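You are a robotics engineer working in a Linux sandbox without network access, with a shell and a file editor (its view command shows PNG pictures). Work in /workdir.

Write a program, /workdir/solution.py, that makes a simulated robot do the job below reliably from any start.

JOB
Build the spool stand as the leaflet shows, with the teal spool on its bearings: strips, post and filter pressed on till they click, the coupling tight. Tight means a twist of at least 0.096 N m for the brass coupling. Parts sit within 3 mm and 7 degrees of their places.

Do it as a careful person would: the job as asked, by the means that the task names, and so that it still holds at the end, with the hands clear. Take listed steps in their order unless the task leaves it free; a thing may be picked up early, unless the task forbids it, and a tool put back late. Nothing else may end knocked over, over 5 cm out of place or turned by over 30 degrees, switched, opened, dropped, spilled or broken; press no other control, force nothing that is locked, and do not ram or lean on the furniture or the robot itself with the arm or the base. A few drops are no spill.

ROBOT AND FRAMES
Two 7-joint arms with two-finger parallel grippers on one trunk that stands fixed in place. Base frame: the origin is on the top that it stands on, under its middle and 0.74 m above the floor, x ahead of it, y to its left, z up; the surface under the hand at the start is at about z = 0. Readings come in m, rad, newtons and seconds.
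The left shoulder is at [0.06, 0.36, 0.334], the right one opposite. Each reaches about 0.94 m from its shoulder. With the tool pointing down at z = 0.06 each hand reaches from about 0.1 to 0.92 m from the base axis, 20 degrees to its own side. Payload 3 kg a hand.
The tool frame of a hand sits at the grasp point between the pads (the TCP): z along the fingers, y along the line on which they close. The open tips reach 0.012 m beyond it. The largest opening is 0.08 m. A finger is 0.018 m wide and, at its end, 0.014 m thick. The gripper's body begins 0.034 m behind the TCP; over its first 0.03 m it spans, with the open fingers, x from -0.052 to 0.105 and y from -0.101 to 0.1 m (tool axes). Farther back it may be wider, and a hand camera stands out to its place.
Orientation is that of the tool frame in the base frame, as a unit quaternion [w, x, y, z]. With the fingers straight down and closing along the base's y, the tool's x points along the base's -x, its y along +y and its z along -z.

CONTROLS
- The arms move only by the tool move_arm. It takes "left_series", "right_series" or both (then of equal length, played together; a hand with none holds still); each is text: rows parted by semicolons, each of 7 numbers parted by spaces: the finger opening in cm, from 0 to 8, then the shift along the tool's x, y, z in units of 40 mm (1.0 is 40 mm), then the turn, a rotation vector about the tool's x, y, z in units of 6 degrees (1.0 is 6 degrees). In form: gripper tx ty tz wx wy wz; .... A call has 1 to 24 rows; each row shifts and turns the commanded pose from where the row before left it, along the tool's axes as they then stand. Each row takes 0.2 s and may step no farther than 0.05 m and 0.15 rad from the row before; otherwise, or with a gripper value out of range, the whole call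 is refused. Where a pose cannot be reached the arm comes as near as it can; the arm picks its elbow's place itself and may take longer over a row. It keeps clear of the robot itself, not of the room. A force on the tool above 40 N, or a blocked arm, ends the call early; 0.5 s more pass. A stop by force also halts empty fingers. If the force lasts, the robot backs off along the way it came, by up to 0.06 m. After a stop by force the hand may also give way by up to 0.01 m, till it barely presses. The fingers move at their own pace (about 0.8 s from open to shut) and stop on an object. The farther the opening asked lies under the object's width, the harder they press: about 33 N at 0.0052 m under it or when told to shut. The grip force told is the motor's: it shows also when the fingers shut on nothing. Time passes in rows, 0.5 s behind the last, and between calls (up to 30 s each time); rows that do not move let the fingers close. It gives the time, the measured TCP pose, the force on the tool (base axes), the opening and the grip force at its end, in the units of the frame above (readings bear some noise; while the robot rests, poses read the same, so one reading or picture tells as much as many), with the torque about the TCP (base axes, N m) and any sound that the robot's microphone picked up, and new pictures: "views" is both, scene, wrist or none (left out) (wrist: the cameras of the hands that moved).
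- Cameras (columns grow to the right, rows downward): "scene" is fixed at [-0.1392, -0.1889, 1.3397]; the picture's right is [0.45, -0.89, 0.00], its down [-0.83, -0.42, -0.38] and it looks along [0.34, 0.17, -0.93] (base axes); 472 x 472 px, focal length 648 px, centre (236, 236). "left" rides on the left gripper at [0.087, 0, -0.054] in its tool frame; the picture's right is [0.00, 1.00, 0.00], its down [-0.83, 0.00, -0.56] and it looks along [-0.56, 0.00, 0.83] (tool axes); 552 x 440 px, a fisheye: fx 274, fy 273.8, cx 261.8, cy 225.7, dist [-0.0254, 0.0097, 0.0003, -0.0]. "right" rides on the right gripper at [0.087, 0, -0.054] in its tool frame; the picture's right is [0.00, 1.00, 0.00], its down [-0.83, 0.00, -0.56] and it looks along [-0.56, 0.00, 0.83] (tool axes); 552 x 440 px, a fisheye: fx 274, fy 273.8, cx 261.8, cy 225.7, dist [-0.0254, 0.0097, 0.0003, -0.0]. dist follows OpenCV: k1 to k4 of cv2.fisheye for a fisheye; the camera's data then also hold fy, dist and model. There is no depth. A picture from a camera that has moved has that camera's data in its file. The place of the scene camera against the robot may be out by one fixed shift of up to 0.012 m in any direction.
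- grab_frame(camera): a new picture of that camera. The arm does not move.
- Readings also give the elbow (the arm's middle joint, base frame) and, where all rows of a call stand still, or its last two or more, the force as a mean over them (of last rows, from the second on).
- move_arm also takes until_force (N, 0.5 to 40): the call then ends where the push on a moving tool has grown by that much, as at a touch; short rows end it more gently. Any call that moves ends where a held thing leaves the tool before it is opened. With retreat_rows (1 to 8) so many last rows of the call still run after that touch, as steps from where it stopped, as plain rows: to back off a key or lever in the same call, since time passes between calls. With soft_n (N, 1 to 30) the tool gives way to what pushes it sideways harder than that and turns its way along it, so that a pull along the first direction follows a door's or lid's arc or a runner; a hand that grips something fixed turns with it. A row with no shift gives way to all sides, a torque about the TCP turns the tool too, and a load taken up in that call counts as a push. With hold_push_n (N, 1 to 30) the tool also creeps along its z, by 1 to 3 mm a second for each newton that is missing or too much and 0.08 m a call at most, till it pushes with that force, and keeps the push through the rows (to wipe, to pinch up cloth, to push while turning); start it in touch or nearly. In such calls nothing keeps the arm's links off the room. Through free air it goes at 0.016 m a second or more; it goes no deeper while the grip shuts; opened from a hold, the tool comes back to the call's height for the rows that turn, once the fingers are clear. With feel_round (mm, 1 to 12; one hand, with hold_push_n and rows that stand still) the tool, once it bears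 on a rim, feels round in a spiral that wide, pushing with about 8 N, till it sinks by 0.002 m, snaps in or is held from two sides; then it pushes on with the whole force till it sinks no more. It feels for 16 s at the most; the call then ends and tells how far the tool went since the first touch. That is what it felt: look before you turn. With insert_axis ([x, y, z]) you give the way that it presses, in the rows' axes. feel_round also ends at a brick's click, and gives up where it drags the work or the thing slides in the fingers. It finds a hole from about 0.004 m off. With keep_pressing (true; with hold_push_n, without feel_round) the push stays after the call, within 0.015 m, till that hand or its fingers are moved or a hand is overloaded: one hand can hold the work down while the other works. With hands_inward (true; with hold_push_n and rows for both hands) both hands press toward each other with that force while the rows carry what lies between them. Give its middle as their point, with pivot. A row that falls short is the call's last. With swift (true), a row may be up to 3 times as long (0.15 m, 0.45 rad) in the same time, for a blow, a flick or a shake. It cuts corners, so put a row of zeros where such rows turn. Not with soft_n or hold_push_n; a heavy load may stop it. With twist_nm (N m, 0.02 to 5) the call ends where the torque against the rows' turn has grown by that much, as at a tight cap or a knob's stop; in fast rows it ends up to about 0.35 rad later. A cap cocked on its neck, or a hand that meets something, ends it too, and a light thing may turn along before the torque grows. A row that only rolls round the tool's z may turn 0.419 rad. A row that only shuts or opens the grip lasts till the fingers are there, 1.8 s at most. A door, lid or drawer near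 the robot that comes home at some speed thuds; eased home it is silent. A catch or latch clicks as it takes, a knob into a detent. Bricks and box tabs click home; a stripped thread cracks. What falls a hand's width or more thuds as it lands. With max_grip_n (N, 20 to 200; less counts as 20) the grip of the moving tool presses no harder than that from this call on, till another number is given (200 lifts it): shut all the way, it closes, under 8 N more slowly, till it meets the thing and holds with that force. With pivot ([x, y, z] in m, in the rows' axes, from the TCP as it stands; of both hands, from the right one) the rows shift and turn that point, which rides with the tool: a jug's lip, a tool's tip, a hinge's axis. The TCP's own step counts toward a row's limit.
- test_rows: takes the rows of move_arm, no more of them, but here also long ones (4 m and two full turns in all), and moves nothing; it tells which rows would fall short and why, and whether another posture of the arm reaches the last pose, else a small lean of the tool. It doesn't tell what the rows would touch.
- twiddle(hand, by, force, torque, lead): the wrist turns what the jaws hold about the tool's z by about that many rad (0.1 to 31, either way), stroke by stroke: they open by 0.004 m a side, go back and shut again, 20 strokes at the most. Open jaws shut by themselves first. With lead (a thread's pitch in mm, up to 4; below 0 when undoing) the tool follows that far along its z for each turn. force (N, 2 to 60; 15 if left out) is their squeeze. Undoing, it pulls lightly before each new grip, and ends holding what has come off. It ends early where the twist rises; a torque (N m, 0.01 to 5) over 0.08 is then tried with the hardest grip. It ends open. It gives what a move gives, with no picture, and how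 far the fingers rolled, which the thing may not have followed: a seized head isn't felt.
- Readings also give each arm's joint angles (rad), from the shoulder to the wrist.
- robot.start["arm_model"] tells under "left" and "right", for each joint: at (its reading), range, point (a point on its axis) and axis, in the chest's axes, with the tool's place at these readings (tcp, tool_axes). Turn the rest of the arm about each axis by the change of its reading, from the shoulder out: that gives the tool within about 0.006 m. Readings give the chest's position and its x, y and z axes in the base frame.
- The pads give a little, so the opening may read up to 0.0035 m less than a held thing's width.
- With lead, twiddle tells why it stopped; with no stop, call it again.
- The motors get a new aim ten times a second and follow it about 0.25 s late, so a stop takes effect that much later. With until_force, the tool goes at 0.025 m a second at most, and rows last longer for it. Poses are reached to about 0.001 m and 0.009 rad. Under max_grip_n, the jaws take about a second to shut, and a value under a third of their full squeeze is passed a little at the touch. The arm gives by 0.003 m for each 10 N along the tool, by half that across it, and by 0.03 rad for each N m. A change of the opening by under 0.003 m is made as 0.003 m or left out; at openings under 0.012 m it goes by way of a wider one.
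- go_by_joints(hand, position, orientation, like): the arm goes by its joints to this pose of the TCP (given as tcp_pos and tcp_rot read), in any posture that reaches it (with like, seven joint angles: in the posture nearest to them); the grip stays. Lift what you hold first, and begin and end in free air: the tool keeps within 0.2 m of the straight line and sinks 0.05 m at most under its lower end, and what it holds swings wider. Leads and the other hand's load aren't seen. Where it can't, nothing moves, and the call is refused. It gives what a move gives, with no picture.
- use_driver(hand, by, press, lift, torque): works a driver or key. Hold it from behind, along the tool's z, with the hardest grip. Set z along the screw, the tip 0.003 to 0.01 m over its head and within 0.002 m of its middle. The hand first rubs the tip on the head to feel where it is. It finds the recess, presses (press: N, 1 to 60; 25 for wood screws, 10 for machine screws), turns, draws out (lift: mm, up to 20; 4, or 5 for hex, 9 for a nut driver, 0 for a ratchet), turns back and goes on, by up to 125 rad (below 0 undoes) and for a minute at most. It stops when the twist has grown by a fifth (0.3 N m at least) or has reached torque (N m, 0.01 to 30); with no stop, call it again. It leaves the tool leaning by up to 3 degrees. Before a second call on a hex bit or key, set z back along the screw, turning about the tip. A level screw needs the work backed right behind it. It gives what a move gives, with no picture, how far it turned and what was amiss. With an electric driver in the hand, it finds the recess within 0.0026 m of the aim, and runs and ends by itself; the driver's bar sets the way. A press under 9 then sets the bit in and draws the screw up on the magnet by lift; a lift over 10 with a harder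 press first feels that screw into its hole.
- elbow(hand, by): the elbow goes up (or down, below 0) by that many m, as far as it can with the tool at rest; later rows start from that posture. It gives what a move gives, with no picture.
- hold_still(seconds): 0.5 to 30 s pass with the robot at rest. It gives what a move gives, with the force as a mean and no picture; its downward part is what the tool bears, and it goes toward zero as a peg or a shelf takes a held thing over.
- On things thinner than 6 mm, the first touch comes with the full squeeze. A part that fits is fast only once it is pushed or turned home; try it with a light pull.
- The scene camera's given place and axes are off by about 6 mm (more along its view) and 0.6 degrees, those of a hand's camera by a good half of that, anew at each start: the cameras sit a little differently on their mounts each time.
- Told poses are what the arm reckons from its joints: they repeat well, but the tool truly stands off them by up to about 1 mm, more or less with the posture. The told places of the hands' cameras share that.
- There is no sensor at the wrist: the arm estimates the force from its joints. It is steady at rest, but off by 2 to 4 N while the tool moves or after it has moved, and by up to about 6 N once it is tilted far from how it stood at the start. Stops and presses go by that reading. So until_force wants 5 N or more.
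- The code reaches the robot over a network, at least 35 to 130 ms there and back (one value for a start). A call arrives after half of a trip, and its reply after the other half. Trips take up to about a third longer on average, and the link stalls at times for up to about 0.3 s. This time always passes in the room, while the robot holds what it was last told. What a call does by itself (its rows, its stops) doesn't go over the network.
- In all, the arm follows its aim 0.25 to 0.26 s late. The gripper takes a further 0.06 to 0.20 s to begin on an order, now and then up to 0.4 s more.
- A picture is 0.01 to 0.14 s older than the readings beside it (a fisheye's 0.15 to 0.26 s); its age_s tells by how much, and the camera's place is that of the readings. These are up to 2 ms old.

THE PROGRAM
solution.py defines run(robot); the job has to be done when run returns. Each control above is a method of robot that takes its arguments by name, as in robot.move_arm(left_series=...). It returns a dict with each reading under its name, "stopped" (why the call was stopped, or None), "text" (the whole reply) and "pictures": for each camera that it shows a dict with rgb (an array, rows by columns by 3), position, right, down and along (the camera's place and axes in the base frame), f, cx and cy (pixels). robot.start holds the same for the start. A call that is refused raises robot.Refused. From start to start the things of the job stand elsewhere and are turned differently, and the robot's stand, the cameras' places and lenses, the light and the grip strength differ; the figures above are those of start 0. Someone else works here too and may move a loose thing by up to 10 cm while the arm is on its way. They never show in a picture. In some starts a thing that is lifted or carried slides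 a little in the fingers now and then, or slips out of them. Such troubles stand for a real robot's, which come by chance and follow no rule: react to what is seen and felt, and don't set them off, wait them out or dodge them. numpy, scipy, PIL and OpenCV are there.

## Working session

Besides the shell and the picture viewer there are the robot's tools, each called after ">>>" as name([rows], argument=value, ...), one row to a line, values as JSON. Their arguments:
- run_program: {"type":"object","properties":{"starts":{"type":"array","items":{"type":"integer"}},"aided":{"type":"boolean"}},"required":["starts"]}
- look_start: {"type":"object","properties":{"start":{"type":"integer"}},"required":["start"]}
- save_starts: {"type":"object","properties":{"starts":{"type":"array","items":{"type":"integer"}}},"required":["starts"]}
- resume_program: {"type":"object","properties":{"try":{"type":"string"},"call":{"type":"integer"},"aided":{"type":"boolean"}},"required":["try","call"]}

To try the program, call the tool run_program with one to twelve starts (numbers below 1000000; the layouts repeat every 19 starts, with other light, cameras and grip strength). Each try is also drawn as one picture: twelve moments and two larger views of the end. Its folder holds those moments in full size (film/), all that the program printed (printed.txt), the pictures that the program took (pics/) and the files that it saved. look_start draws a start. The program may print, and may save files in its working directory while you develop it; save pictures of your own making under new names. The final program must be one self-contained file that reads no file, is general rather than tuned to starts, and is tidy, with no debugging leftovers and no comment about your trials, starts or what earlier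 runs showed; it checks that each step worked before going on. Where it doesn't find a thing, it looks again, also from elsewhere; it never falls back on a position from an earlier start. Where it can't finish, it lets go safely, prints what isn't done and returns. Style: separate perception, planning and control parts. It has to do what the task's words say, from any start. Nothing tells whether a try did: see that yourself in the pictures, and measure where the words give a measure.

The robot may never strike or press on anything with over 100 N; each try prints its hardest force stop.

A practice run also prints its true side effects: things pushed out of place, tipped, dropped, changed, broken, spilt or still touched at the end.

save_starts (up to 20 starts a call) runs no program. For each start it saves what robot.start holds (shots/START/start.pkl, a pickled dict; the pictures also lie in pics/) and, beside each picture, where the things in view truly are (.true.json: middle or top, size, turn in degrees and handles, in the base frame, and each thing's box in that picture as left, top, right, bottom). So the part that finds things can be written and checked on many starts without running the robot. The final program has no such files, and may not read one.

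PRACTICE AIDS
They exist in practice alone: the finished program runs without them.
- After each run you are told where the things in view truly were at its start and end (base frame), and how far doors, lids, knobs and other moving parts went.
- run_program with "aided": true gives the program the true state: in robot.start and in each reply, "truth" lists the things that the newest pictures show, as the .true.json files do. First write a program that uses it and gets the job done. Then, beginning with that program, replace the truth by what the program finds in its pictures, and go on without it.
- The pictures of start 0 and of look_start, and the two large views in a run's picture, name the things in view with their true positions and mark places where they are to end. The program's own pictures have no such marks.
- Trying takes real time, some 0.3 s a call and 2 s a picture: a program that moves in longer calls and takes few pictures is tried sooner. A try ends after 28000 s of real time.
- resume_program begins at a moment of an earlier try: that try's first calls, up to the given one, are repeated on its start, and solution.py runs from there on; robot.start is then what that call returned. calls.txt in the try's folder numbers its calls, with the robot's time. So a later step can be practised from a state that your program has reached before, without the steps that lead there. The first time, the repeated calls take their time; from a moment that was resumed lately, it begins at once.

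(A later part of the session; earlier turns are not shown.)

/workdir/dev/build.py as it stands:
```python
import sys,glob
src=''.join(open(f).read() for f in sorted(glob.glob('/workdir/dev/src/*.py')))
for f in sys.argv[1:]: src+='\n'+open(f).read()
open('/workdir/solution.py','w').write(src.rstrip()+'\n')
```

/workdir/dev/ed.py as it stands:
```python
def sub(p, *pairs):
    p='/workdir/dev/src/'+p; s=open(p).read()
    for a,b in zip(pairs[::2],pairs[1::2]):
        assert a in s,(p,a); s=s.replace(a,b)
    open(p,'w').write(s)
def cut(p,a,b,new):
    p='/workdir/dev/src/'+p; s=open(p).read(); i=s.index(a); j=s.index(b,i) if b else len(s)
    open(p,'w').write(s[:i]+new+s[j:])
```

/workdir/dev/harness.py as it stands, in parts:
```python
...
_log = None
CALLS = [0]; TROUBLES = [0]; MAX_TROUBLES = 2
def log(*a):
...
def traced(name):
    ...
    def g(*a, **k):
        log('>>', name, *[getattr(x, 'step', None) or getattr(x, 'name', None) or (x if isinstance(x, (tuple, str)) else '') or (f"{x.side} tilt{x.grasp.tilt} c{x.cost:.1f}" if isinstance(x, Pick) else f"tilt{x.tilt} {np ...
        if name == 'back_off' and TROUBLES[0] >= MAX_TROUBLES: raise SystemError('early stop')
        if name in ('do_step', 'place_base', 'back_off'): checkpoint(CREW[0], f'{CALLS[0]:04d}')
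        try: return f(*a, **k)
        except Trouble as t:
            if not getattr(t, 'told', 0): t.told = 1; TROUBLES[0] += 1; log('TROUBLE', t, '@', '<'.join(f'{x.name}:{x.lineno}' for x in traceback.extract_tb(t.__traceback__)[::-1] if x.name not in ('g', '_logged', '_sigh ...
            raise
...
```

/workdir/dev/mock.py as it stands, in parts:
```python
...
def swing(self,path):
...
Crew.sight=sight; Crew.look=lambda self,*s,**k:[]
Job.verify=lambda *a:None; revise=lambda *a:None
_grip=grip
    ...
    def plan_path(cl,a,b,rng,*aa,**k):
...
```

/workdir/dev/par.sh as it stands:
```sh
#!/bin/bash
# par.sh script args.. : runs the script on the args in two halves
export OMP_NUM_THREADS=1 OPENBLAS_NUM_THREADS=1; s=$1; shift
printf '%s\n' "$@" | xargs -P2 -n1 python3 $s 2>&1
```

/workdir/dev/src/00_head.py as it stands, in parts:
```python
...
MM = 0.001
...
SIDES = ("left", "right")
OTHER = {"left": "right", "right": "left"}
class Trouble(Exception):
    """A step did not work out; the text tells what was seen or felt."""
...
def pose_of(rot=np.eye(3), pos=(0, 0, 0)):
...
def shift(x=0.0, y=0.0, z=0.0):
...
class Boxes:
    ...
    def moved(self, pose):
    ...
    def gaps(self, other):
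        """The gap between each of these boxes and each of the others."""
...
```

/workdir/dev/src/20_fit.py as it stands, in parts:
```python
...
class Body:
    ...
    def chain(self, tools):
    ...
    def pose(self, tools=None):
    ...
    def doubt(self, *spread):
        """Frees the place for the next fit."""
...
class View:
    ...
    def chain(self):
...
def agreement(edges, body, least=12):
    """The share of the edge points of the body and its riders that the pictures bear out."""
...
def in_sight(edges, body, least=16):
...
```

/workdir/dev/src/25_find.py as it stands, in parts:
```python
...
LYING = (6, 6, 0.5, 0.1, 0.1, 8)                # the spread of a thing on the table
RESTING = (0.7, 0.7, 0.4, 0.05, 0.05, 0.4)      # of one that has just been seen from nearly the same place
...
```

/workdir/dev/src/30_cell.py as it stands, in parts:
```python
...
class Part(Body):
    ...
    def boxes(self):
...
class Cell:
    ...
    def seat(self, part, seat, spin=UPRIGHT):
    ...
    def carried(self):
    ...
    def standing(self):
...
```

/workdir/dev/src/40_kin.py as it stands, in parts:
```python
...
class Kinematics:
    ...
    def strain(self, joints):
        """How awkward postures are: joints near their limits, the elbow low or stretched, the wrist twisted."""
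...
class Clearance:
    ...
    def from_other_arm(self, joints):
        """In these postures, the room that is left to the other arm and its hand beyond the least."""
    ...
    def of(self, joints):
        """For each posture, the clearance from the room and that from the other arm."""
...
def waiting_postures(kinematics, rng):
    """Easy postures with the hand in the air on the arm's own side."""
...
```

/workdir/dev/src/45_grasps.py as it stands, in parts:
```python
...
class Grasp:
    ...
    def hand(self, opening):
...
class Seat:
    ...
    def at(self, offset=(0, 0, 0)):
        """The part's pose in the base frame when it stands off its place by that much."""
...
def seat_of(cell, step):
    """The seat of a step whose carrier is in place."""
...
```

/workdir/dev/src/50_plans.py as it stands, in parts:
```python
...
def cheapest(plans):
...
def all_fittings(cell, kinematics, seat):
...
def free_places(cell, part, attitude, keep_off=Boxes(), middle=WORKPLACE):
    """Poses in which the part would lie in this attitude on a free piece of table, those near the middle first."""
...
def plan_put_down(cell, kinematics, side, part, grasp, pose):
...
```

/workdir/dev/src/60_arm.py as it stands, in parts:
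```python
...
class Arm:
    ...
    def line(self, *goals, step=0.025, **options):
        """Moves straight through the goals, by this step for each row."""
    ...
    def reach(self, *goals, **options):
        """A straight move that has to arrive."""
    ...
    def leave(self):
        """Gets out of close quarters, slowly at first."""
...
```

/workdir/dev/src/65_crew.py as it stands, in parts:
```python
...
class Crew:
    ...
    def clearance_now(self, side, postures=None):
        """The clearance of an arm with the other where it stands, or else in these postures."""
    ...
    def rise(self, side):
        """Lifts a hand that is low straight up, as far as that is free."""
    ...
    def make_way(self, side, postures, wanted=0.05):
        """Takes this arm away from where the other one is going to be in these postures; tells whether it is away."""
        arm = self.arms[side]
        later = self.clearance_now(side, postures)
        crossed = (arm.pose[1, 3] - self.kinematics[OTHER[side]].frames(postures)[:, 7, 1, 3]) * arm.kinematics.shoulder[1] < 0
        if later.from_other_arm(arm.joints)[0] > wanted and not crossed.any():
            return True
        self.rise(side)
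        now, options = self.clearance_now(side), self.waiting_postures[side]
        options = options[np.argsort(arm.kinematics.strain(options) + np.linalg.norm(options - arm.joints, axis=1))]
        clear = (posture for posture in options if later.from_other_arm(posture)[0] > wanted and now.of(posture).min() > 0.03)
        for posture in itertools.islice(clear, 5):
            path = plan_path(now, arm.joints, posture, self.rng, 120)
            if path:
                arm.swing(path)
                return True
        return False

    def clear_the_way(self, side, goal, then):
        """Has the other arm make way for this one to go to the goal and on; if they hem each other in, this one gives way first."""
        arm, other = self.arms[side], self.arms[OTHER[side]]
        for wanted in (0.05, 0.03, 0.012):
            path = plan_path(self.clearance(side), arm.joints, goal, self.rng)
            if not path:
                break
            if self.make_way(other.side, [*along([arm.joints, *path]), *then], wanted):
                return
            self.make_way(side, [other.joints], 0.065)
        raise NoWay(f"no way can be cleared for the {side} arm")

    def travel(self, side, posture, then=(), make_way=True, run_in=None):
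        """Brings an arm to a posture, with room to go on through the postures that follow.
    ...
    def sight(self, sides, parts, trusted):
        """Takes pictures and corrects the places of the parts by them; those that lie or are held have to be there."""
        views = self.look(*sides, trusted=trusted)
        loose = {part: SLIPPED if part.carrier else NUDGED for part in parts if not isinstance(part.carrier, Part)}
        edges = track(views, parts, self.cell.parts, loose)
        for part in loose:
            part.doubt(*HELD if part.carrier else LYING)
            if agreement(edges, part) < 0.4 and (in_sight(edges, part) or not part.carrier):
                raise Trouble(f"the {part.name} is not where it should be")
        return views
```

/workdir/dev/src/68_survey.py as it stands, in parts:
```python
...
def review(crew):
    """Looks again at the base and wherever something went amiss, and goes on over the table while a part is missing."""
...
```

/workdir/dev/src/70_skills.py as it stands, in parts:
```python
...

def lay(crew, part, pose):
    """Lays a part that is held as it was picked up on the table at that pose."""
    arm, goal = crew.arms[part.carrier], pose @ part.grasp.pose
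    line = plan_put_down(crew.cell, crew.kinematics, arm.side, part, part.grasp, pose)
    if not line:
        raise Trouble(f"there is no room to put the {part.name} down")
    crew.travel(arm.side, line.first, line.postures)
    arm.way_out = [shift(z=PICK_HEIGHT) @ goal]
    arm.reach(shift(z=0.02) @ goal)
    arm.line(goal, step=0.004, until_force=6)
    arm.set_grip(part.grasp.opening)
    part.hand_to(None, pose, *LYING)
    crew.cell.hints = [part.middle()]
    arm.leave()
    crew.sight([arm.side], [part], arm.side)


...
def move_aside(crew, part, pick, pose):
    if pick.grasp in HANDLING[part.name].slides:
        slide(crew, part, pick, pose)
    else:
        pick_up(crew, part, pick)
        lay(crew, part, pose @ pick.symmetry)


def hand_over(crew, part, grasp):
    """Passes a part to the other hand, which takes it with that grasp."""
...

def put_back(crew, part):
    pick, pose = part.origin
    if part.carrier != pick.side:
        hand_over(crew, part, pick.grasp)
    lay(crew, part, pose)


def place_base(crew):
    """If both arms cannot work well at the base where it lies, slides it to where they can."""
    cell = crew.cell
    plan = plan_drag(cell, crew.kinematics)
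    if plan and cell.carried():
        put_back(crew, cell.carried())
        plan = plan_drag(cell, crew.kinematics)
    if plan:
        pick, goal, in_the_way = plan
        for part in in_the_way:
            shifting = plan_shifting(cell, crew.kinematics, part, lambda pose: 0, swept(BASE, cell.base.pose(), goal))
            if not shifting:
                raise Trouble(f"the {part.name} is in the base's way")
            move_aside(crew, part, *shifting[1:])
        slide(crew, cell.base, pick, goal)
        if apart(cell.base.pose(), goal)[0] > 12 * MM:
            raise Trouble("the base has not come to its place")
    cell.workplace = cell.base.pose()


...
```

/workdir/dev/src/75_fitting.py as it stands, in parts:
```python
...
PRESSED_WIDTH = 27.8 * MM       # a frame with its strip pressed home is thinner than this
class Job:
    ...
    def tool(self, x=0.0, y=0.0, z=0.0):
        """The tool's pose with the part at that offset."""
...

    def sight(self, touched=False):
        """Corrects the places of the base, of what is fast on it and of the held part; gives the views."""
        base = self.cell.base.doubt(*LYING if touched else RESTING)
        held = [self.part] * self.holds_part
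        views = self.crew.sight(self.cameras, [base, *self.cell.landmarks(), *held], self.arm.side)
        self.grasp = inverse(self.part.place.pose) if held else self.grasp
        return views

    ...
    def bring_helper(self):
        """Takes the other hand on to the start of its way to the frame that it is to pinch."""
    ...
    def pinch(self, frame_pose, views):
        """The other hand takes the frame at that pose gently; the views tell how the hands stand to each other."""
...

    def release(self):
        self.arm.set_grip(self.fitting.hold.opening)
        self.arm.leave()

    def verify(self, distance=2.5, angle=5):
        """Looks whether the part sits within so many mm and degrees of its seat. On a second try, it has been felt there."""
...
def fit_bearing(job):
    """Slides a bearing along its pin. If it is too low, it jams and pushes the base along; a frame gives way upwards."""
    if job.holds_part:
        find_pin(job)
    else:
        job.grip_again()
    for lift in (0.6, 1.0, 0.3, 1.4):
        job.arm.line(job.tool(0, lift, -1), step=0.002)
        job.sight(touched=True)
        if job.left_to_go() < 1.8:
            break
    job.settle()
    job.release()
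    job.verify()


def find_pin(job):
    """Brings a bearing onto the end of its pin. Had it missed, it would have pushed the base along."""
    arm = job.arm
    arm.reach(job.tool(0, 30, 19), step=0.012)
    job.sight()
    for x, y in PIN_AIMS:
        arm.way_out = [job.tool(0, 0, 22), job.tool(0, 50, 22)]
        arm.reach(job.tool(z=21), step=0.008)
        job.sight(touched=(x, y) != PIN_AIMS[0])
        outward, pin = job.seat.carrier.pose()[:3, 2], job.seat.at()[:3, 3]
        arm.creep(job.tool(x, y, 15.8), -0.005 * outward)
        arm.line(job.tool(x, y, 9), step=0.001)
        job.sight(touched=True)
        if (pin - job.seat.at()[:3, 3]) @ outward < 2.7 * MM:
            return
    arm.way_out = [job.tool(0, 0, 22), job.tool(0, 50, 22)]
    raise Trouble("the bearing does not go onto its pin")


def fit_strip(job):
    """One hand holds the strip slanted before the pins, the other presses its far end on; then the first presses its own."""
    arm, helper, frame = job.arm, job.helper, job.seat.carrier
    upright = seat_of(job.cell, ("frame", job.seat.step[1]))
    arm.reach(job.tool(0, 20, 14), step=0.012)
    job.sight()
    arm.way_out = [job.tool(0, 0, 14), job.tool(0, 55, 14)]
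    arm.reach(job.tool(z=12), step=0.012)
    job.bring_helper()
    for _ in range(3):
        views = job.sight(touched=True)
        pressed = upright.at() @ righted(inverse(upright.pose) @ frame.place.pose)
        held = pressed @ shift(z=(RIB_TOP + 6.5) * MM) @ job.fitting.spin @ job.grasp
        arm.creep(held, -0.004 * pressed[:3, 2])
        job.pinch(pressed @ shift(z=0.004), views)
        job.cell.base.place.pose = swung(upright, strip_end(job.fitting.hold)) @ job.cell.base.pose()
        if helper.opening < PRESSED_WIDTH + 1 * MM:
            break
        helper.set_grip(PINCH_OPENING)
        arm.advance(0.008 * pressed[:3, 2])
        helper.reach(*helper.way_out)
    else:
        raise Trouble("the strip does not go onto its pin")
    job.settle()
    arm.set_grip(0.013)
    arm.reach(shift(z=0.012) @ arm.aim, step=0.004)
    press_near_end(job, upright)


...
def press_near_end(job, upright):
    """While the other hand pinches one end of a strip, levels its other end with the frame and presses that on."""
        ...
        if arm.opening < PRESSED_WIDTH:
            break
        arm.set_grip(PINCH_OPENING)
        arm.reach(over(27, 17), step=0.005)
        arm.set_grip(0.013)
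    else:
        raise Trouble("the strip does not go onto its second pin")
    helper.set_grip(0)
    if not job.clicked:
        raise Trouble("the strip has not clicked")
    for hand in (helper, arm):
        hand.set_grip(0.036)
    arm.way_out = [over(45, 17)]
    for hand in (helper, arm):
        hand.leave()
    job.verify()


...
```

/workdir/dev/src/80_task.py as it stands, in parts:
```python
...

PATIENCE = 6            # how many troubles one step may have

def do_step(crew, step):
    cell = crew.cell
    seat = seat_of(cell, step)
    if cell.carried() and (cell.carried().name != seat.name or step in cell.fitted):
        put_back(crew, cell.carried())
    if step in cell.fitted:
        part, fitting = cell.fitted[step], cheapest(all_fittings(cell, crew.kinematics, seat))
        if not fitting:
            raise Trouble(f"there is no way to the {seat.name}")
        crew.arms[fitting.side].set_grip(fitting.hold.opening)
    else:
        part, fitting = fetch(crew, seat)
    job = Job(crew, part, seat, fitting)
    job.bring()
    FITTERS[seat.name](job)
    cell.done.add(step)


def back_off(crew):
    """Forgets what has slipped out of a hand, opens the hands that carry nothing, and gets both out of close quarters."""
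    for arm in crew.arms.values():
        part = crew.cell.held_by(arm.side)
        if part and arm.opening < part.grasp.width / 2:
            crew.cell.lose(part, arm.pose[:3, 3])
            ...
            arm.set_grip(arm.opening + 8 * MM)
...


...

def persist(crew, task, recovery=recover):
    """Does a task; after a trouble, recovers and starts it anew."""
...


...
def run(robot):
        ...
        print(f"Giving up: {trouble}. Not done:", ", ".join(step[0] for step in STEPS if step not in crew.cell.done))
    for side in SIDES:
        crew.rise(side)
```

```bash
cd /workdir; export OMP_NUM_THREADS=1 OPENBLAS_NUM_THREADS=1; python3 - <<'E'
import sys; sys.path.insert(0,'dev')
from ed import *
sub('75_fitting.py','''    def sight(self, touched=False):
        """Corrects the places of the base, of what is fast on it and of the held part; gives the views."""
        base = self.cell.base.doubt(*LYING if touched else RESTING)
        held = [self.part] * self.holds_part
''','''    def sight(self, touched=False, carried=True):
        """Corrects the places of the base, of what is fast on it and, if it has been carried, of the held part; gives the views."""
        base = self.cell.base.doubt(*LYING if touched else RESTING)
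        held = [self.part] * (self.holds_part and carried)
''','''        job.arm.line(job.tool(0, lift, -1), step=0.002)
        job.sight(touched=True)''','''        job.arm.line(job.tool(0, lift, -1), step=0.002)
        job.sight(touched=True, carried=False)''','''        arm.line(job.tool(x, y, 9), step=0.001)
        job.sight(touched=True)''','''        arm.line(job.tool(x, y, 9), step=0.001)
        job.sight(touched=True, carried=False)''',
'''    def release(self):''','''    def check_click(self):
        """On a second try, the part may have clicked home in the first."""
        if self.first_try and not self.clicked:
            raise Trouble(f"the {self.part.name} has not clicked")

    def release(self):''',
'''    if not job.clicked:
        raise Trouble(f"the {job.part.name} has not clicked")
    job.release()
    job.verify()''','''    job.check_click()
    job.release()
    job.verify(2.5 if job.clicked else 1.2)''',
'''    if not job.clicked:
        raise Trouble("the strip has not clicked")
''','''    if helper.opening > PRESSED_WIDTH:
        raise Trouble("the strip is off its first pin")
    job.check_click()
''','''        hand.leave()
    job.verify()
''','''        hand.leave()
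''')
cut('75_fitting.py','def fit_strip(job):','    arm.reach(job.tool(0, 20, 14)','''def fit_strip(job):
    """One hand holds the strip slanted before the pins, the other presses its far end on; then the first presses its own."""
    upright = seat_of(job.cell, ("frame", job.seat.step[1]))
    if job.holds_part:
        press_far_end(job, upright)
    else:
        job.bring_helper()
        job.pinch(upright.at() @ shift(z=0.001), job.sight(touched=True))
    press_near_end(job, upright)


def press_far_end(job, upright):
    """Holds a strip before the pins while the other hand pinches its far end onto the frame, and lets go of it."""
    arm, helper, frame = job.arm, job.helper, job.seat.carrier
''')
sub('75_fitting.py','''    arm.reach(shift(z=0.012) @ arm.aim, step=0.004)
    press_near_end(job, upright)
''','''    arm.reach(shift(z=0.012) @ arm.aim, step=0.004)
''')
sub('65_crew.py','agreement(edges, part) < 0.4 and (in_sight(edges, part) or not part.carrier)','agreement(edges, part) < (0.3 * in_sight(edges, part) if part.carrier else 0.4)')
sub('80_task.py','PATIENCE = 6 ','PATIENCE = 8 ','''        part, fitting = cell.fitted[step], cheapest(all_fittings(cell, crew.kinematics, seat))
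''','''        part = cell.fitted[step]
        fitting = min(all_fittings(cell, crew.kinematics, seat), key=lambda way: way.cost - 5 * (way.hold is part.grasp), default=None)
''','''    back_off(crew)
    review(crew)
''','''    """Gets clear and looks how things stand. A part with which a step keeps failing is put back, to be taken afresh."""
    back_off(crew)
    review(crew)
    if crew.troubles % 3 == 0:
        empty_hands(crew)


def empty_hands(crew):
    if crew.cell.carried():
        put_back(crew, crew.cell.carried())


def withdraw(crew):
    """Takes both hands well away from the stand."""
    for side in sorted(SIDES, key=lambda side: -np.linalg.norm(crew.arms[side].pose[:2, 3] - crew.cell.base.pose()[:2, 3])):
        crew.make_way(side, [crew.arms[OTHER[side]].joints], 0.3)
''')
E
sed -n 95,356p dev/src/40_kin.py
```

```text
            outer = self.link(3, elbow) @ self.link(4, roll) @ self.link(5, bend)
            r = wrist[:, :3, :3] @ outer[:, :3, :3].transpose(0, 2, 1)
            for s in (1, -1):
                found.append(np.stack([np.arctan2(s * r[:, 1, 2], s * r[:, 0, 2]),
                                       s * np.arccos(np.clip(r[:, 2, 2], -1, 1)),
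                                       np.arctan2(s * r[:, 2, 1], -s * r[:, 2, 0]), elbow, roll, bend, last], 1))
        middle = (self.low + self.high) / 2
        joints = ((np.concatenate(found) - JOINT_ZERO) * self.signs - middle + np.pi) % (2 * np.pi) - np.pi + middle
        joints = joints[self.slack(joints) > slack]
        return joints[np.argsort(self.strain(joints))]

    def follow(self, joints, poses, agility=0.065):
        """The postures with which the arm follows the poses by the least joint motion; None at a limit or near a singularity."""
        out = []
        for pose in poses:
            for _ in range(6):
                frames = self.frames(joints)[0]
                error = np.r_[pose[:3, 3] - frames[7, :3, 3], rotvec(pose[:3, :3] @ frames[7, :3, :3].T)]
                axes = frames[:7, :3, 2] * self.signs[:, None]
                jacobian = np.vstack([np.cross(axes, frames[7, :3, 3] - frames[:7, :3, 3]).T, axes.T])
                if np.abs(error).max() < 3e-4:
                    break
                joints = joints + jacobian.T @ np.linalg.solve(jacobian @ jacobian.T + 1e-4 * np.eye(6), error)
            else:
                return None
            if self.slack(joints) < 0.02 or np.linalg.svd(jacobian, compute_uv=False)[-1] < agility:
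                return None
            out.append(joints)
        return np.array(out)


class Clearance:
    """Tells how far one arm, with its hand and load, stays from the room, itself and the other arm."""

    def __init__(self, kinematics, opening, things, load=Boxes(), margin=3 * MM):
        """things: the boxes to avoid; load: boxes in the tool frame."""
        self.kinematics, self.things = kinematics, things + (ARM_FOOT + UPPER_ARM).moved(shift(*kinematics.shoulder[:2] * (1, -1)))
        self.hand = PALM.grown(margin) + finger_boxes(opening) + load
        self.foot = ARM_FOOT.moved(shift(*kinematics.shoulder[:2]))
        self.far_hand, self.far_balls, self.hands_meet = Boxes(), np.zeros((0, 4)), False

    def beside(self, other, joints, hands_meet=False):
        """The same, while the other arm stands in those postures."""
        both, frames = copy.copy(self), other.kinematics.frames(joints)
        both.far_hand = sum((other.hand.moved(tool) for tool in frames[:, 7]), Boxes())
        both.far_balls = np.vstack([np.c_[balls, LINK_BALLS[:, 4]] for balls in other.kinematics.balls(frames)])
        both.hands_meet = hands_meet
        return both

    def among(self, things):
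        """The same among other things."""
        twin = copy.copy(self)
        twin.things = things
        return twin

    def hand_to_boxes(self, tools, things, far=0.08):
        boxes = tools[:, None] @ self.hand.poses
        n, h, t = np.nonzero(things.distances(boxes[..., :3, 3]) - np.linalg.norm(self.hand.halves, axis=1)[:, None] < far)
        gaps = np.full(len(tools), far)
        if len(n):
            np.minimum.at(gaps, n, box_gaps(boxes[n, h], self.hand.halves[h], things.poses[t], things.halves[t]))
        return gaps

    def hand_to_balls(self, tools, centres, radii):
        local = (centres - tools[:, None, :3, 3]) @ tools[:, :3, :3]
        return (self.hand.distances(local).min(-1) - radii).min(-1)

    def of_hand(self, tools):
        """Clearance of the hand at these tool poses, up to 4 cm."""
        return self.hand_to_boxes(tools, self.things + self.foot, 0.04)

    def of_arm(self, joints):
        """Clearance of the links in these postures; that of the arm from itself counts fourfold, as it is known well."""
        frames = self.kinematics.frames(joints)
        balls, radii = self.kinematics.balls(frames), LINK_BALLS[:, 4] + ARM_MARGIN
        pairs = np.linalg.norm(balls[:, WRIST_BALLS, None] - balls[:, None, :4], axis=-1)
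        return np.min([((self.things.near(balls, 0.15) + TABLE).distances(balls[:, 2:]).min(-1) - radii[2:]).min(-1),
                       (self.foot.distances(balls[:, 12:]).min(-1) - radii[12:]).min(-1),
                       4 * (self.hand_to_balls(frames[:, 7], balls[:, :12], LINK_BALLS[:12, 4]) - 5 * MM),
                       4 * (pairs - LINK_BALLS[WRIST_BALLS, 4, None] - LINK_BALLS[:4, 4]).min((1, 2))], 0)

    def from_other_arm(self, joints):
        """In these postures, the room that is left to the other arm and its hand beyond the least."""
        frames = self.kinematics.frames(joints)
        if not len(self.far_balls):
            return np.full(len(frames), np.inf)
        balls, tools, (centres, radii) = self.kinematics.balls(frames), frames[:, 7], (self.far_balls[:, :3], self.far_balls[:, 3])
        gaps = [(np.linalg.norm(balls[:, :, None] - centres, axis=-1) - LINK_BALLS[:, 4:] - radii).min((1, 2)) - ELBOW_ROOM,
                (self.far_hand.distances(balls).min(-1) - LINK_BALLS[:, 4]).min(-1) - ARM_MARGIN,
                self.hand_to_balls(tools, centres[None], radii) - ARM_MARGIN]
        return np.min(gaps if self.hands_meet else gaps + [self.hand_to_boxes(tools, self.far_hand) - 0.01], 0)

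    def of(self, joints):
        """For each posture, the clearance from the room and that from the other arm."""
        alone = np.minimum(self.of_arm(joints), self.of_hand(self.kinematics.frames(joints)[:, 7]))
        return np.c_[alone, self.from_other_arm(joints)]


def waiting_postures(kinematics, rng):
    """Easy postures with the hand in the air on the arm's own side."""
    postures = []
    for _ in range(600):
        place = rng.uniform((0.22, -0.25, 0.18), (0.62, 0.2, 0.6)) * (1, np.sign(kinematics.shoulder[1]), 1)
        tool = shift(*place + (0, kinematics.shoulder[1], 0)) @ turn(z=rng.uniform(-2, 2)) @ DOWN @ turn(y=rng.uniform(0, 0.5))
        postures += list(kinematics.postures(tool, 0.3)[:1])
    return np.array(postures)


class Line:
    """The postures with which an arm runs straight through some tool poses, and how awkward they are."""

    def __init__(self, clearance, postures, cost):
        self.clearance, self.postures, self.cost = clearance, postures, cost
        self.first, self.last = postures[0], postures[-1]

    def last_balls(self):
        return self.clearance.kinematics.balls(self.clearance.kinematics.frames(self.last))[0]


def plan_lines(clearance, poses, near=None, tries=5, variety=0.15):
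    """Lines through the poses whose postures differ by that much, the easiest first."""
    def links_gaps(postures):
        return np.minimum(clearance.of_arm(postures), clearance.from_other_arm(postures))

    kinematics = clearance.kinematics
    ends = kinematics.postures(poses[-1])
    if not len(ends) or clearance.of_hand(np.array(poses)).min() < 0 or not len(kinematics.postures(poses[0])):
        return
    way = [poses[0]] + [p for a, b in zip(poses, poses[1:]) for p in between(a, b, 0.015, 0.12)]
    if clearance.of_hand(np.array(way)).min() < 0:
        return
    ends = ends[::1 + len(ends) // 60]
    gaps = links_gaps(ends)
    costs = kinematics.strain(ends) + 40 * np.maximum(0.02 - gaps, 0)
    if near is not None:
        costs = costs + 0.25 * np.linalg.norm(ends - near, axis=1)
    tried = []
    for index in np.argsort(costs):
        if len(tried) < tries and gaps[index] > 0 and all(np.abs(ends[index] - q).max() > variety for q in tried):
            tried.append(ends[index])
            back = kinematics.follow(ends[index], way[::-1])
            if back is not None and links_gaps(back).min() > 0 and kinematics.slack(back).min() > 0.05:
                cramped = 100 * max(0.02 - clearance.of(back[-1]).min(), 0)
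                yield Line(clearance, back[::-1], costs[index] + 0.3 * kinematics.strain(back[-1]) + cramped)


def plan_line(clearance, poses, near=None, tries=5):
    return next(plan_lines(clearance, poses, near, tries), None)


def plan_together(lines, helping):
    """Of lines for one arm and lines for the other, the easiest two that leave each other room: (cost, line, line) or None."""
    def samples(line):
        return line.postures[np.linspace(0, len(line.postures) - 1, 4).astype(int)]

    if not lines or not helping:
        return None
    own, other = (np.array([line.last_balls() for line in group]) for group in (lines, helping))
    gaps = np.linalg.norm(own[:, None, :, None] - other[None, :, None], axis=-1) - LINK_BALLS[:, 4:] - LINK_BALLS[:, 4]
    gaps = gaps.min((2, 3)) - ELBOW_ROOM
    costs = np.add.outer([line.cost for line in lines], [line.cost for line in helping]) + 40 * np.maximum(0.03 - gaps, 0)
    for a, b in zip(*np.unravel_index(np.argsort(costs, None), costs.shape)):
        far = [helping[b].first, helping[b].last]
        if gaps[a, b] > 0 and lines[a].clearance.beside(helping[b].clearance, far).from_other_arm(samples(lines[a])).min() > 0:
            return costs[a, b], lines[a], helping[b]
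    return None


def plan_run(clearance, posture, way, wanted=0.01):
    """The postures along the free part of a straight run from this posture; way is a shift in the base frame."""
    kinematics, run = clearance.kinematics, [posture]
    start = kinematics.tool(posture)
    least = np.minimum(clearance.of(posture) - 1 * MM, wanted)
    for tool in between(start, shift(*way) @ start, 0.02, 1):
        onward = kinematics.follow(run[-1], [tool])
        if onward is None or kinematics.slack(onward[0]) < 0.1 or (clearance.of(onward) < least).any():
            break
        run.append(onward[0])
    return run


def plan_escape(clearance, posture, rng, wanted):
    """This posture and, if it is in close quarters, small steps from it each of which gains room."""
    def room(postures):
        gaps = np.minimum(clearance.of(postures), wanted)
        return gaps.min(1) + 0.05 * gaps.sum(1)

    way, heading = [posture], 0
    while len(way) < 16 and clearance.of(way[-1]).min() < wanted:
        steps = heading + rng.normal(size=(60, 7)) * 0.005 / LEVERS
        steps = way[-1] + steps * (0.03 / (np.abs(steps) @ LEVERS))[:, None]
        rooms = np.where(clearance.kinematics.slack(steps) > 0.05, room(steps), -np.inf)
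        if rooms.max() < room(way[-1]) + 0.2 * MM:
            break
        way.append(steps[np.argmax(rooms)])
        heading = (way[-1] - way[-2]) / 2
    return way


def is_handy(tool):
    """Whether a tool pose is one that a path may lead through: before the trunk, and not pointing up."""
    return tool[2, 2] < 0 and tool[0, 3] > 0.05 and 0.05 < tool[2, 3] < 0.55


def plan_path(clearance, start, goal, rng, attempts=300, wanted=0.025):
    """Postures between which straight joint moves lead from start to goal, without the start; None if none are found.

    Two trees grow from the ends till they meet. Near an end that is in close quarters, less room is asked for.
    """
    def stride(a, b):
        """The farthest posture on the way from a to b up to which that is free."""
        way = np.linspace(a, b, 2 + int(np.abs(b - a) @ LEVERS / 0.025))
        for first in range(1, len(way), 8):
            steps = way[first:first + 8]
            needed = np.minimum((end_gaps + 0.04 * (np.abs(steps[:, None] - ends) @ LEVERS)[..., None]).min(1), wanted)
            blocked = (clearance.of(steps) < needed).any(1)
            if blocked.any():
                return way[first + np.argmax(blocked) - 1]
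        return b

    def grow(branches, aim):
        nearest = branches[np.argmin(np.abs([branch[-1] - aim for branch in branches]) @ LEVERS)]
        reached = stride(nearest[-1], aim)
        branches += [nearest + [reached]] * bool((reached != nearest[-1]).any())
        return nearest + [reached]

    def shortened(path):
        out = path[:1]
        while len(path) > 1:
            path = path[next(i for i in range(len(path) - 1, 0, -1) if i == 1 or stride(path[0], path[i]) is path[i]):]
            out.append(path[0])
        return out

    kinematics = clearance.kinematics
    trees, paths = [[plan_escape(clearance, end, rng, wanted + 0.01)] for end in (start, goal)], []
    ends = np.array(trees[0][0] + trees[1][0])
    end_gaps = np.minimum(clearance.of(ends), wanted) - 2 * MM
    if stride(start, goal) is goal:
        return [goal]
    for attempt in range(attempts):
        tree, other = trees[attempt % 2], trees[1 - attempt % 2]
        branch = tree[rng.integers(len(tree)) if rng.random() < 0.6 else 0]
        if attempt % 4 < 2:
            heading = unit(rng.normal(size=3) + (0, np.sign(kinematics.shoulder[1]), 0.7))
            run = plan_run(clearance, branch[-1], heading * rng.uniform(0.1, 0.3), wanted)[1:]
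            one = branch + list(itertools.takewhile(lambda posture: is_handy(kinematics.tool(posture)), run))
            tree += [one] * (len(one) > len(branch))
        else:
            aim = branch[-1] + rng.random() * (other[0][-1] - branch[-1]) + rng.normal(size=7) * rng.uniform(0.1, 0.6)
            aim = np.clip(aim, kinematics.low + 0.12, kinematics.high - 0.12)
            one = grow(tree, aim) if is_handy(kinematics.tool(aim)) else branch
        two = one[-1] is not branch[-1] and grow(other, one[-1])
        if two and two[-1] is one[-1]:
            paths.append(shortened((one + two[-2::-1])[::-1 if attempt % 2 else 1]))
        if len(paths) == 4 or paths and attempt > 60:
            break
    return min(paths, key=lambda path: np.linalg.norm(np.diff(path, axis=0) * LEVERS, axis=1).sum() + 0.1 * len(path))[1:] if paths else None


def along(path, spacing=0.12):
    """Postures all along a path."""
    return [q for a, b in zip(path, path[1:]) for q in np.linspace(a, b, 2 + int(np.abs(b - a) @ LEVERS / spacing))[1:]]
```

```bash
cd /workdir; export OMP_NUM_THREADS=1 OPENBLAS_NUM_THREADS=1; python3 - <<'E'
import sys; sys.path.insert(0,'dev')
from ed import *
cut('65_crew.py','''        if later.from_other_arm(arm.joints)[0] > wanted and not crossed.any():''','    def clear_the_way','''        if later.from_other_arm(arm.joints)[0] > wanted and not crossed.any():
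            return True
        return self.retire(side, lambda posture: later.from_other_arm(posture)[0] > wanted)

    def retire(self, side, suits):
        """Takes an arm to an easy waiting posture that suits; tells whether it got there."""
        arm = self.arms[side]
        self.rise(side)
        now, options = self.clearance_now(side), self.waiting_postures[side]
        options = options[np.argsort(arm.kinematics.strain(options) + np.linalg.norm(options - arm.joints, axis=1))]
        for posture in itertools.islice((option for option in options if suits(option) and now.of(option).min() > 0.03), 5):
            path = plan_path(now, arm.joints, posture, self.rng, 120)
            if path:
                arm.swing(path)
                return True
        return False

''')
cut('80_task.py','def withdraw(crew):','def persist','''def withdraw(crew):
    """Takes both hands well up and away from the work."""
    for side in sorted(SIDES, key=lambda side: -crew.arms[side].pose[2, 3]):
        crew.retire(side, lambda posture: crew.kinematics[side].tool(posture)[2, 3] > 0.35)


''')
sub('80_task.py','''    for side in SIDES:
        crew.rise(side)
''','''    for task in (back_off, empty_hands, withdraw):
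        with contextlib.suppress(Trouble):
            persist(crew, task, back_off)
''','''    if plan and cell.carried():''','''    if plan and cell.carried():''') if 0 else sub('80_task.py','''    for side in SIDES:
        crew.rise(side)
''','''    for task in (back_off, empty_hands, withdraw):
        with contextlib.suppress(Trouble):
            persist(crew, task, back_off)
''')
cut('70_skills.py','def lay(crew, part, pose):','    crew.travel(arm.side, line.first','''def lay(crew, part, poses):
    """Lays a part that is held as it was picked up on the table, at the first of the poses that the hand gets to."""
    arm = crew.arms[part.carrier]
    for pose in poses:
        line = plan_put_down(crew.cell, crew.kinematics, arm.side, part, part.grasp, pose)
        if line:
            break
    else:
        raise Trouble(f"there is no room to put the {part.name} down")
    goal = pose @ part.grasp.pose
''')
sub('70_skills.py','lay(crew, part, pose @ pick.symmetry)','lay(crew, part, [pose @ pick.symmetry])')
cut('70_skills.py','def put_back(crew, part):','def place_base','''def put_back(crew, part):
    """Lays a part where it was taken from, or else on a free place near by."""
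    cell, (pick, origin) = crew.cell, part.origin
    if part.carrier != pick.side:
        hand_over(crew, part, pick.grasp)
    vacant = all(part.shape.boxes.moved(origin).gaps(other.boxes()).min() > 2 * MM for other in cell.standing())
    elsewhere = free_places(cell, part, pose_of(origin[:3, :3]), middle=origin[:2, 3])
    lay(crew, part, itertools.chain([origin] * vacant, itertools.islice(elsewhere, 200)))


''')
E
sed -i "s/if name == 'back_off' and TROUBLES\[0\] >= MAX_TROUBLES/if name == 'back_off' and TROUBLES[0] >= MAX_TROUBLES and len(CREW[0].cell.done) < 12/; s/MAX_TROUBLES = 2/MAX_TROUBLES = 3/" dev/harness.py
sed -n 80,120p dev/mock.py; time dev/par.sh dev/mock.py 0 1 2 13 16 5
```

```text
            T=shift(*crew.rng.uniform(.05,.1)*np.array([np.cos(an),np.sin(an)]))@keep
            if p.shape.boxes.moved(T).gaps(crew.cell.obstacles([p],Boxes())).min()>.008: p.place.pose=T; break
    print=lambda *a:S['notes'].append(f"{S['step']} "+' '.join(map(str,a)))
    try:
        while len(crew.cell.done)<len(STEPS): persist(crew,do_next_step)
    except Trouble as e: print('GIVEUP',e); pickle.dump((crew.cell,{s:(a.joints,a.opening) for s,a in crew.arms.items()},S['step']),open(f'/workdir/tmp/gu_{a}.pkl','wb'))
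    except Exception: print(traceback.format_exc())
    del print
    S['notes']=list(dict.fromkeys(S['notes'])); print(a,'done',len(crew.cell.done),'calls',S['calls'],f"zmax {S['zmax']:.2f} gap {S['gap']/MM:.0f}@{S.get('where')} {time.time()-t:.0f}s",*S['notes'],sep=' ',flush=True)
1 done 8 calls 663 zmax 0.56 gap 38@('bearing', 1, -1) 38s nowatch fr nowatch be nowatch st ('post',) Traceback (most recent call last):
  File "/workdir/dev/mock.py", line 84, in <module>
    while len(crew.cell.done)<len(STEPS): persist(crew,do_next_step)
                                          ~~~~~~~^^^^^^^^^^^^^^^^^^^
  File "/workdir/dev/src/80_task.py", line 65, in persist
    return task(crew)
  File "/workdir/dev/src/80_task.py", line 75, in do_next_step
    do_step(crew, next(step for step in STEPS if step not in cell.done))
    ~~~~~~~^^^^^^^^^^^^^^^^^^^^^^^^^^^^^^^^^^^^^^^^^^^^^^^^^^^^^^^^^^^^^
  File "/workdir/dev/mock.py", line 46, in do_step
    def do_step(crew,step): S['step']=step; _do(crew,step)
                                            ~~~^^^^^^^^^^^
  File "/workdir/dev/src/80_task.py", line 20, in do_step
    part, fitting = fetch(crew, seat)
                    ~~~~~^^^^^^^^^^^^
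  File "/workdir/dev/src/70_skills.py", line 179, in fetch
    take(crew, seat)
    ~~~~^^^^^^^^^^^^
  File "/workdir/dev/src/70_skills.py", line 170, in take
    pick_up(crew, part, pick)
    ~~~~~~~^^^^^^^^^^^^^^^^^^
  File "/workdir/dev/src/70_skills.py", line 33, in pick_up
    arm = come_down(crew, part, pick)
  File "/workdir/dev/src/70_skills.py", line 23, in come_down
    if part.name in ("post", "coupling", "filter") and height == PICK_HEIGHT and turn_round(views, part, crew.cell.parts):
                                                                                 ~~~~~~~~~~^^^^^^^^^^^^^^^^^^^^^^^^^^^^^^
  File "/workdir/dev/src/25_find.py", line 75, in turn_round
    views, middle = [view.steadied() for view in views], body.middle()
                     ^^^^^^^^^^^^^
AttributeError: 'types.SimpleNamespace' object has no attribute 'steadied'

0 done 8 calls 679 zmax 0.58 gap 47@('strip', 1) 47s nowatch be nowatch st ('post',) Traceback (most recent call last):
  File "/workdir/dev/mock.py", line 84, in <module>
    while len(crew.cell.done)<len(STEPS): persist(crew,do_next_step)
                                          ~~~~~~~^^^^^^^^^^^^^^^^^^^
  File "/workdir/dev/src/80_task.py", line 65, in persist
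    return task(crew)
  File "/workdir/dev/src/80_task.py", line 75, in do_next_step
    do_step(crew, next(step for step in STEPS if step not in cell.done))
    ~~~~~~~^^^^^^^^^^^^^^^^^^^^^^^^^^^^^^^^^^^^^^^^^^^^^^^^^^^^^^^^^^^^^
  File "/workdir/dev/mock.py", line 46, in do_step
    def do_step(crew,step): S['step']=step; _do(crew,step)
                                            ~~~^^^^^^^^^^^
  File "/workdir/dev/src/80_task.py", line 20, in do_step
    part, fitting = fetch(crew, seat)
                    ~~~~~^^^^^^^^^^^^
  File "/workdir/dev/src/70_skills.py", line 179, in fetch
    take(crew, seat)
    ~~~~^^^^^^^^^^^^
  File "/workdir/dev/src/70_skills.py", line 170, in take
    pick_up(crew, part, pick)
    ~~~~~~~^^^^^^^^^^^^^^^^^^
  File "/workdir/dev/src/70_skills.py", line 33, in pick_up
    arm = come_down(crew, part, pick)
  File "/workdir/dev/src/70_skills.py", line 23, in come_down
    if part.name in ("post", "coupling", "filter") and height == PICK_HEIGHT and turn_round(views, part, crew.cell.parts):
                                                                                 ~~~~~~~~~~^^^^^^^^^^^^^^^^^^^^^^^^^^^^^^
  File "/workdir/dev/src/25_find.py", line 75, in turn_round
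    views, middle = [view.steadied() for view in views], body.middle()
                     ^^^^^^^^^^^^^
AttributeError: 'types.SimpleNamespace' object has no attribute 'steadied'

2 done 8 calls 602 zmax 0.57 gap 52@('frame', -1) 33s nowatch fr nowatch be ('post',) Traceback (most recent call last):
  File "/workdir/dev/mock.py", line 84, in <module>
    while len(crew.cell.done)<len(STEPS): persist(crew,do_next_step)
                                          ~~~~~~~^^^^^^^^^^^^^^^^^^^
  File "/workdir/dev/src/80_task.py", line 65, in persist
    return task(crew)
  File "/workdir/dev/src/80_task.py", line 75, in do_next_step
    do_step(crew, next(step for step in STEPS if step not in cell.done))
    ~~~~~~~^^^^^^^^^^^^^^^^^^^^^^^^^^^^^^^^^^^^^^^^^^^^^^^^^^^^^^^^^^^^^
  File "/workdir/dev/mock.py", line 46, in do_step
    def do_step(crew,step): S['step']=step; _do(crew,step)
                                            ~~~^^^^^^^^^^^
  File "/workdir/dev/src/80_task.py", line 20, in do_step
    part, fitting = fetch(crew, seat)
                    ~~~~~^^^^^^^^^^^^
  File "/workdir/dev/src/70_skills.py", line 179, in fetch
    take(crew, seat)
    ~~~~^^^^^^^^^^^^
  File "/workdir/dev/src/70_skills.py", line 167, in take
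    return move_aside(crew, other, *shifting[1:])
  File "/workdir/dev/src/70_skills.py", line 81, in move_aside
    pick_up(crew, part, pick)
    ~~~~~~~^^^^^^^^^^^^^^^^^^
  File "/workdir/dev/src/70_skills.py", line 33, in pick_up
    arm = come_down(crew, part, pick)
  File "/workdir/dev/src/70_skills.py", line 23, in come_down
    if part.name in ("post", "coupling", "filter") and height == PICK_HEIGHT and turn_round(views, part, crew.cell.parts):
                                                                                 ~~~~~~~~~~^^^^^^^^^^^^^^^^^^^^^^^^^^^^^^
  File "/workdir/dev/src/25_find.py", line 75, in turn_round
    views, middle = [view.steadied() for view in views], body.middle()
                     ^^^^^^^^^^^^^
AttributeError: 'types.SimpleNamespace' object has no attribute 'steadied'

13 done 8 calls 693 zmax 0.56 gap 41@('bearing', -1, 1) 48s nowatch fr nowatch be ('post',) Traceback (most recent call last):
  File "/workdir/dev/mock.py", line 84, in <module>
    while len(crew.cell.done)<len(STEPS): persist(crew,do_next_step)
                                          ~~~~~~~^^^^^^^^^^^^^^^^^^^
  File "/workdir/dev/src/80_task.py", line 65, in persist
    return task(crew)
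  File "/workdir/dev/src/80_task.py", line 75, in do_next_step
    do_step(crew, next(step for step in STEPS if step not in cell.done))
    ~~~~~~~^^^^^^^^^^^^^^^^^^^^^^^^^^^^^^^^^^^^^^^^^^^^^^^^^^^^^^^^^^^^^
  File "/workdir/dev/mock.py", line 46, in do_step
    def do_step(crew,step): S['step']=step; _do(crew,step)
                                            ~~~^^^^^^^^^^^
  File "/workdir/dev/src/80_task.py", line 20, in do_step
    part, fitting = fetch(crew, seat)
                    ~~~~~^^^^^^^^^^^^
  File "/workdir/dev/src/70_skills.py", line 179, in fetch
    take(crew, seat)
    ~~~~^^^^^^^^^^^^
  File "/workdir/dev/src/70_skills.py", line 167, in take
    return move_aside(crew, other, *shifting[1:])
  File "/workdir/dev/src/70_skills.py", line 81, in move_aside
    pick_up(crew, part, pick)
    ~~~~~~~^^^^^^^^^^^^^^^^^^
  File "/workdir/dev/src/70_skills.py", line 33, in pick_up
    arm = come_down(crew, part, pick)
  File "/workdir/dev/src/70_skills.py", line 23, in come_down
    if part.name in ("post", "coupling", "filter") and height == PICK_HEIGHT and turn_round(views, part, crew.cell.parts):
                                                                                 ~~~~~~~~~~^^^^^^^^^^^^^^^^^^^^^^^^^^^^^^
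  File "/workdir/dev/src/25_find.py", line 75, in turn_round
    views, middle = [view.steadied() for view in views], body.middle()
                     ^^^^^^^^^^^^^
AttributeError: 'types.SimpleNamespace' object has no attribute 'steadied'

16 done 8 calls 667 zmax 0.56 gap 44@('strip', 1) 43s nowatch fr nowatch be nowatch st ('strip', 1) Trouble: the right arm finds no free way. ('post',) Traceback (most recent call last):
  File "/workdir/dev/mock.py", line 84, in <module>
    while len(crew.cell.done)<len(STEPS): persist(crew,do_next_step)
                                          ~~~~~~~^^^^^^^^^^^^^^^^^^^
  File "/workdir/dev/src/80_task.py", line 65, in persist
    return task(crew)
  File "/workdir/dev/src/80_task.py", line 75, in do_next_step
    do_step(crew, next(step for step in STEPS if step not in cell.done))
    ~~~~~~~^^^^^^^^^^^^^^^^^^^^^^^^^^^^^^^^^^^^^^^^^^^^^^^^^^^^^^^^^^^^^
  File "/workdir/dev/mock.py", line 46, in do_step
    def do_step(crew,step): S['step']=step; _do(crew,step)
                                            ~~~^^^^^^^^^^^
  File "/workdir/dev/src/80_task.py", line 20, in do_step
    part, fitting = fetch(crew, seat)
                    ~~~~~^^^^^^^^^^^^
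  File "/workdir/dev/src/70_skills.py", line 179, in fetch
    take(crew, seat)
    ~~~~^^^^^^^^^^^^
  File "/workdir/dev/src/70_skills.py", line 170, in take
    pick_up(crew, part, pick)
    ~~~~~~~^^^^^^^^^^^^^^^^^^
  File "/workdir/dev/src/70_skills.py", line 33, in pick_up
    arm = come_down(crew, part, pick)
  File "/workdir/dev/src/70_skills.py", line 23, in come_down
    if part.name in ("post", "coupling", "filter") and height == PICK_HEIGHT and turn_round(views, part, crew.cell.parts):
                                                                                 ~~~~~~~~~~^^^^^^^^^^^^^^^^^^^^^^^^^^^^^^
  File "/workdir/dev/src/25_find.py", line 75, in turn_round
    views, middle = [view.steadied() for view in views], body.middle()
                     ^^^^^^^^^^^^^
AttributeError: 'types.SimpleNamespace' object has no attribute 'steadied'

5 done 8 calls 626 zmax 0.55 gap 37@('strip', 1) 28s nowatch fr nowatch be ('post',) Traceback (most recent call last):
  File "/workdir/dev/mock.py", line 84, in <module>
    while len(crew.cell.done)<len(STEPS): persist(crew,do_next_step)
                                          ~~~~~~~^^^^^^^^^^^^^^^^^^^
  File "/workdir/dev/src/80_task.py", line 65, in persist
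    return task(crew)
  File "/workdir/dev/src/80_task.py", line 75, in do_next_step
    do_step(crew, next(step for step in STEPS if step not in cell.done))
    ~~~~~~~^^^^^^^^^^^^^^^^^^^^^^^^^^^^^^^^^^^^^^^^^^^^^^^^^^^^^^^^^^^^^
  File "/workdir/dev/mock.py", line 46, in do_step
    def do_step(crew,step): S['step']=step; _do(crew,step)
                                            ~~~^^^^^^^^^^^
  File "/workdir/dev/src/80_task.py", line 20, in do_step
    part, fitting = fetch(crew, seat)
                    ~~~~~^^^^^^^^^^^^
  File "/workdir/dev/src/70_skills.py", line 179, in fetch
    take(crew, seat)
    ~~~~^^^^^^^^^^^^
  File "/workdir/dev/src/70_skills.py", line 167, in take
    return move_aside(crew, other, *shifting[1:])
  File "/workdir/dev/src/70_skills.py", line 81, in move_aside
    pick_up(crew, part, pick)
    ~~~~~~~^^^^^^^^^^^^^^^^^^
  File "/workdir/dev/src/70_skills.py", line 33, in pick_up
    arm = come_down(crew, part, pick)
  File "/workdir/dev/src/70_skills.py", line 23, in come_down
    if part.name in ("post", "coupling", "filter") and height == PICK_HEIGHT and turn_round(views, part, crew.cell.parts):
                                                                                 ~~~~~~~~~~^^^^^^^^^^^^^^^^^^^^^^^^^^^^^^
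  File "/workdir/dev/src/25_find.py", line 75, in turn_round
    views, middle = [view.steadied() for view in views], body.middle()
                     ^^^^^^^^^^^^^
AttributeError: 'types.SimpleNamespace' object has no attribute 'steadied'

real	2m4.447s
user	3m57.829s
sys	0m0.622s
```

```bash
cd /workdir; sed -i 's/^Job.verify=lambda \*a:None; revise=lambda \*a:None/Job.verify=lambda *a:None; revise=turn_round=lambda *a:None/; s/except Exception: print(traceback.format_exc())/except Exception: print(traceback.format_exc()[-420:])/' dev/mock.py; dev/par.sh dev/mock.py 0 5 | cut -c1-600; python3 dev/build.py dev/harness.py
```

```text
5 done 12 calls 947 zmax 0.55 gap 37@('strip', 1) 42s nowatch fr nowatch be
0 done 12 calls 915 zmax 0.58 gap 47@('strip', 1) 55s nowatch be nowatch st nowatch po nowatch fi nowatch sp
```

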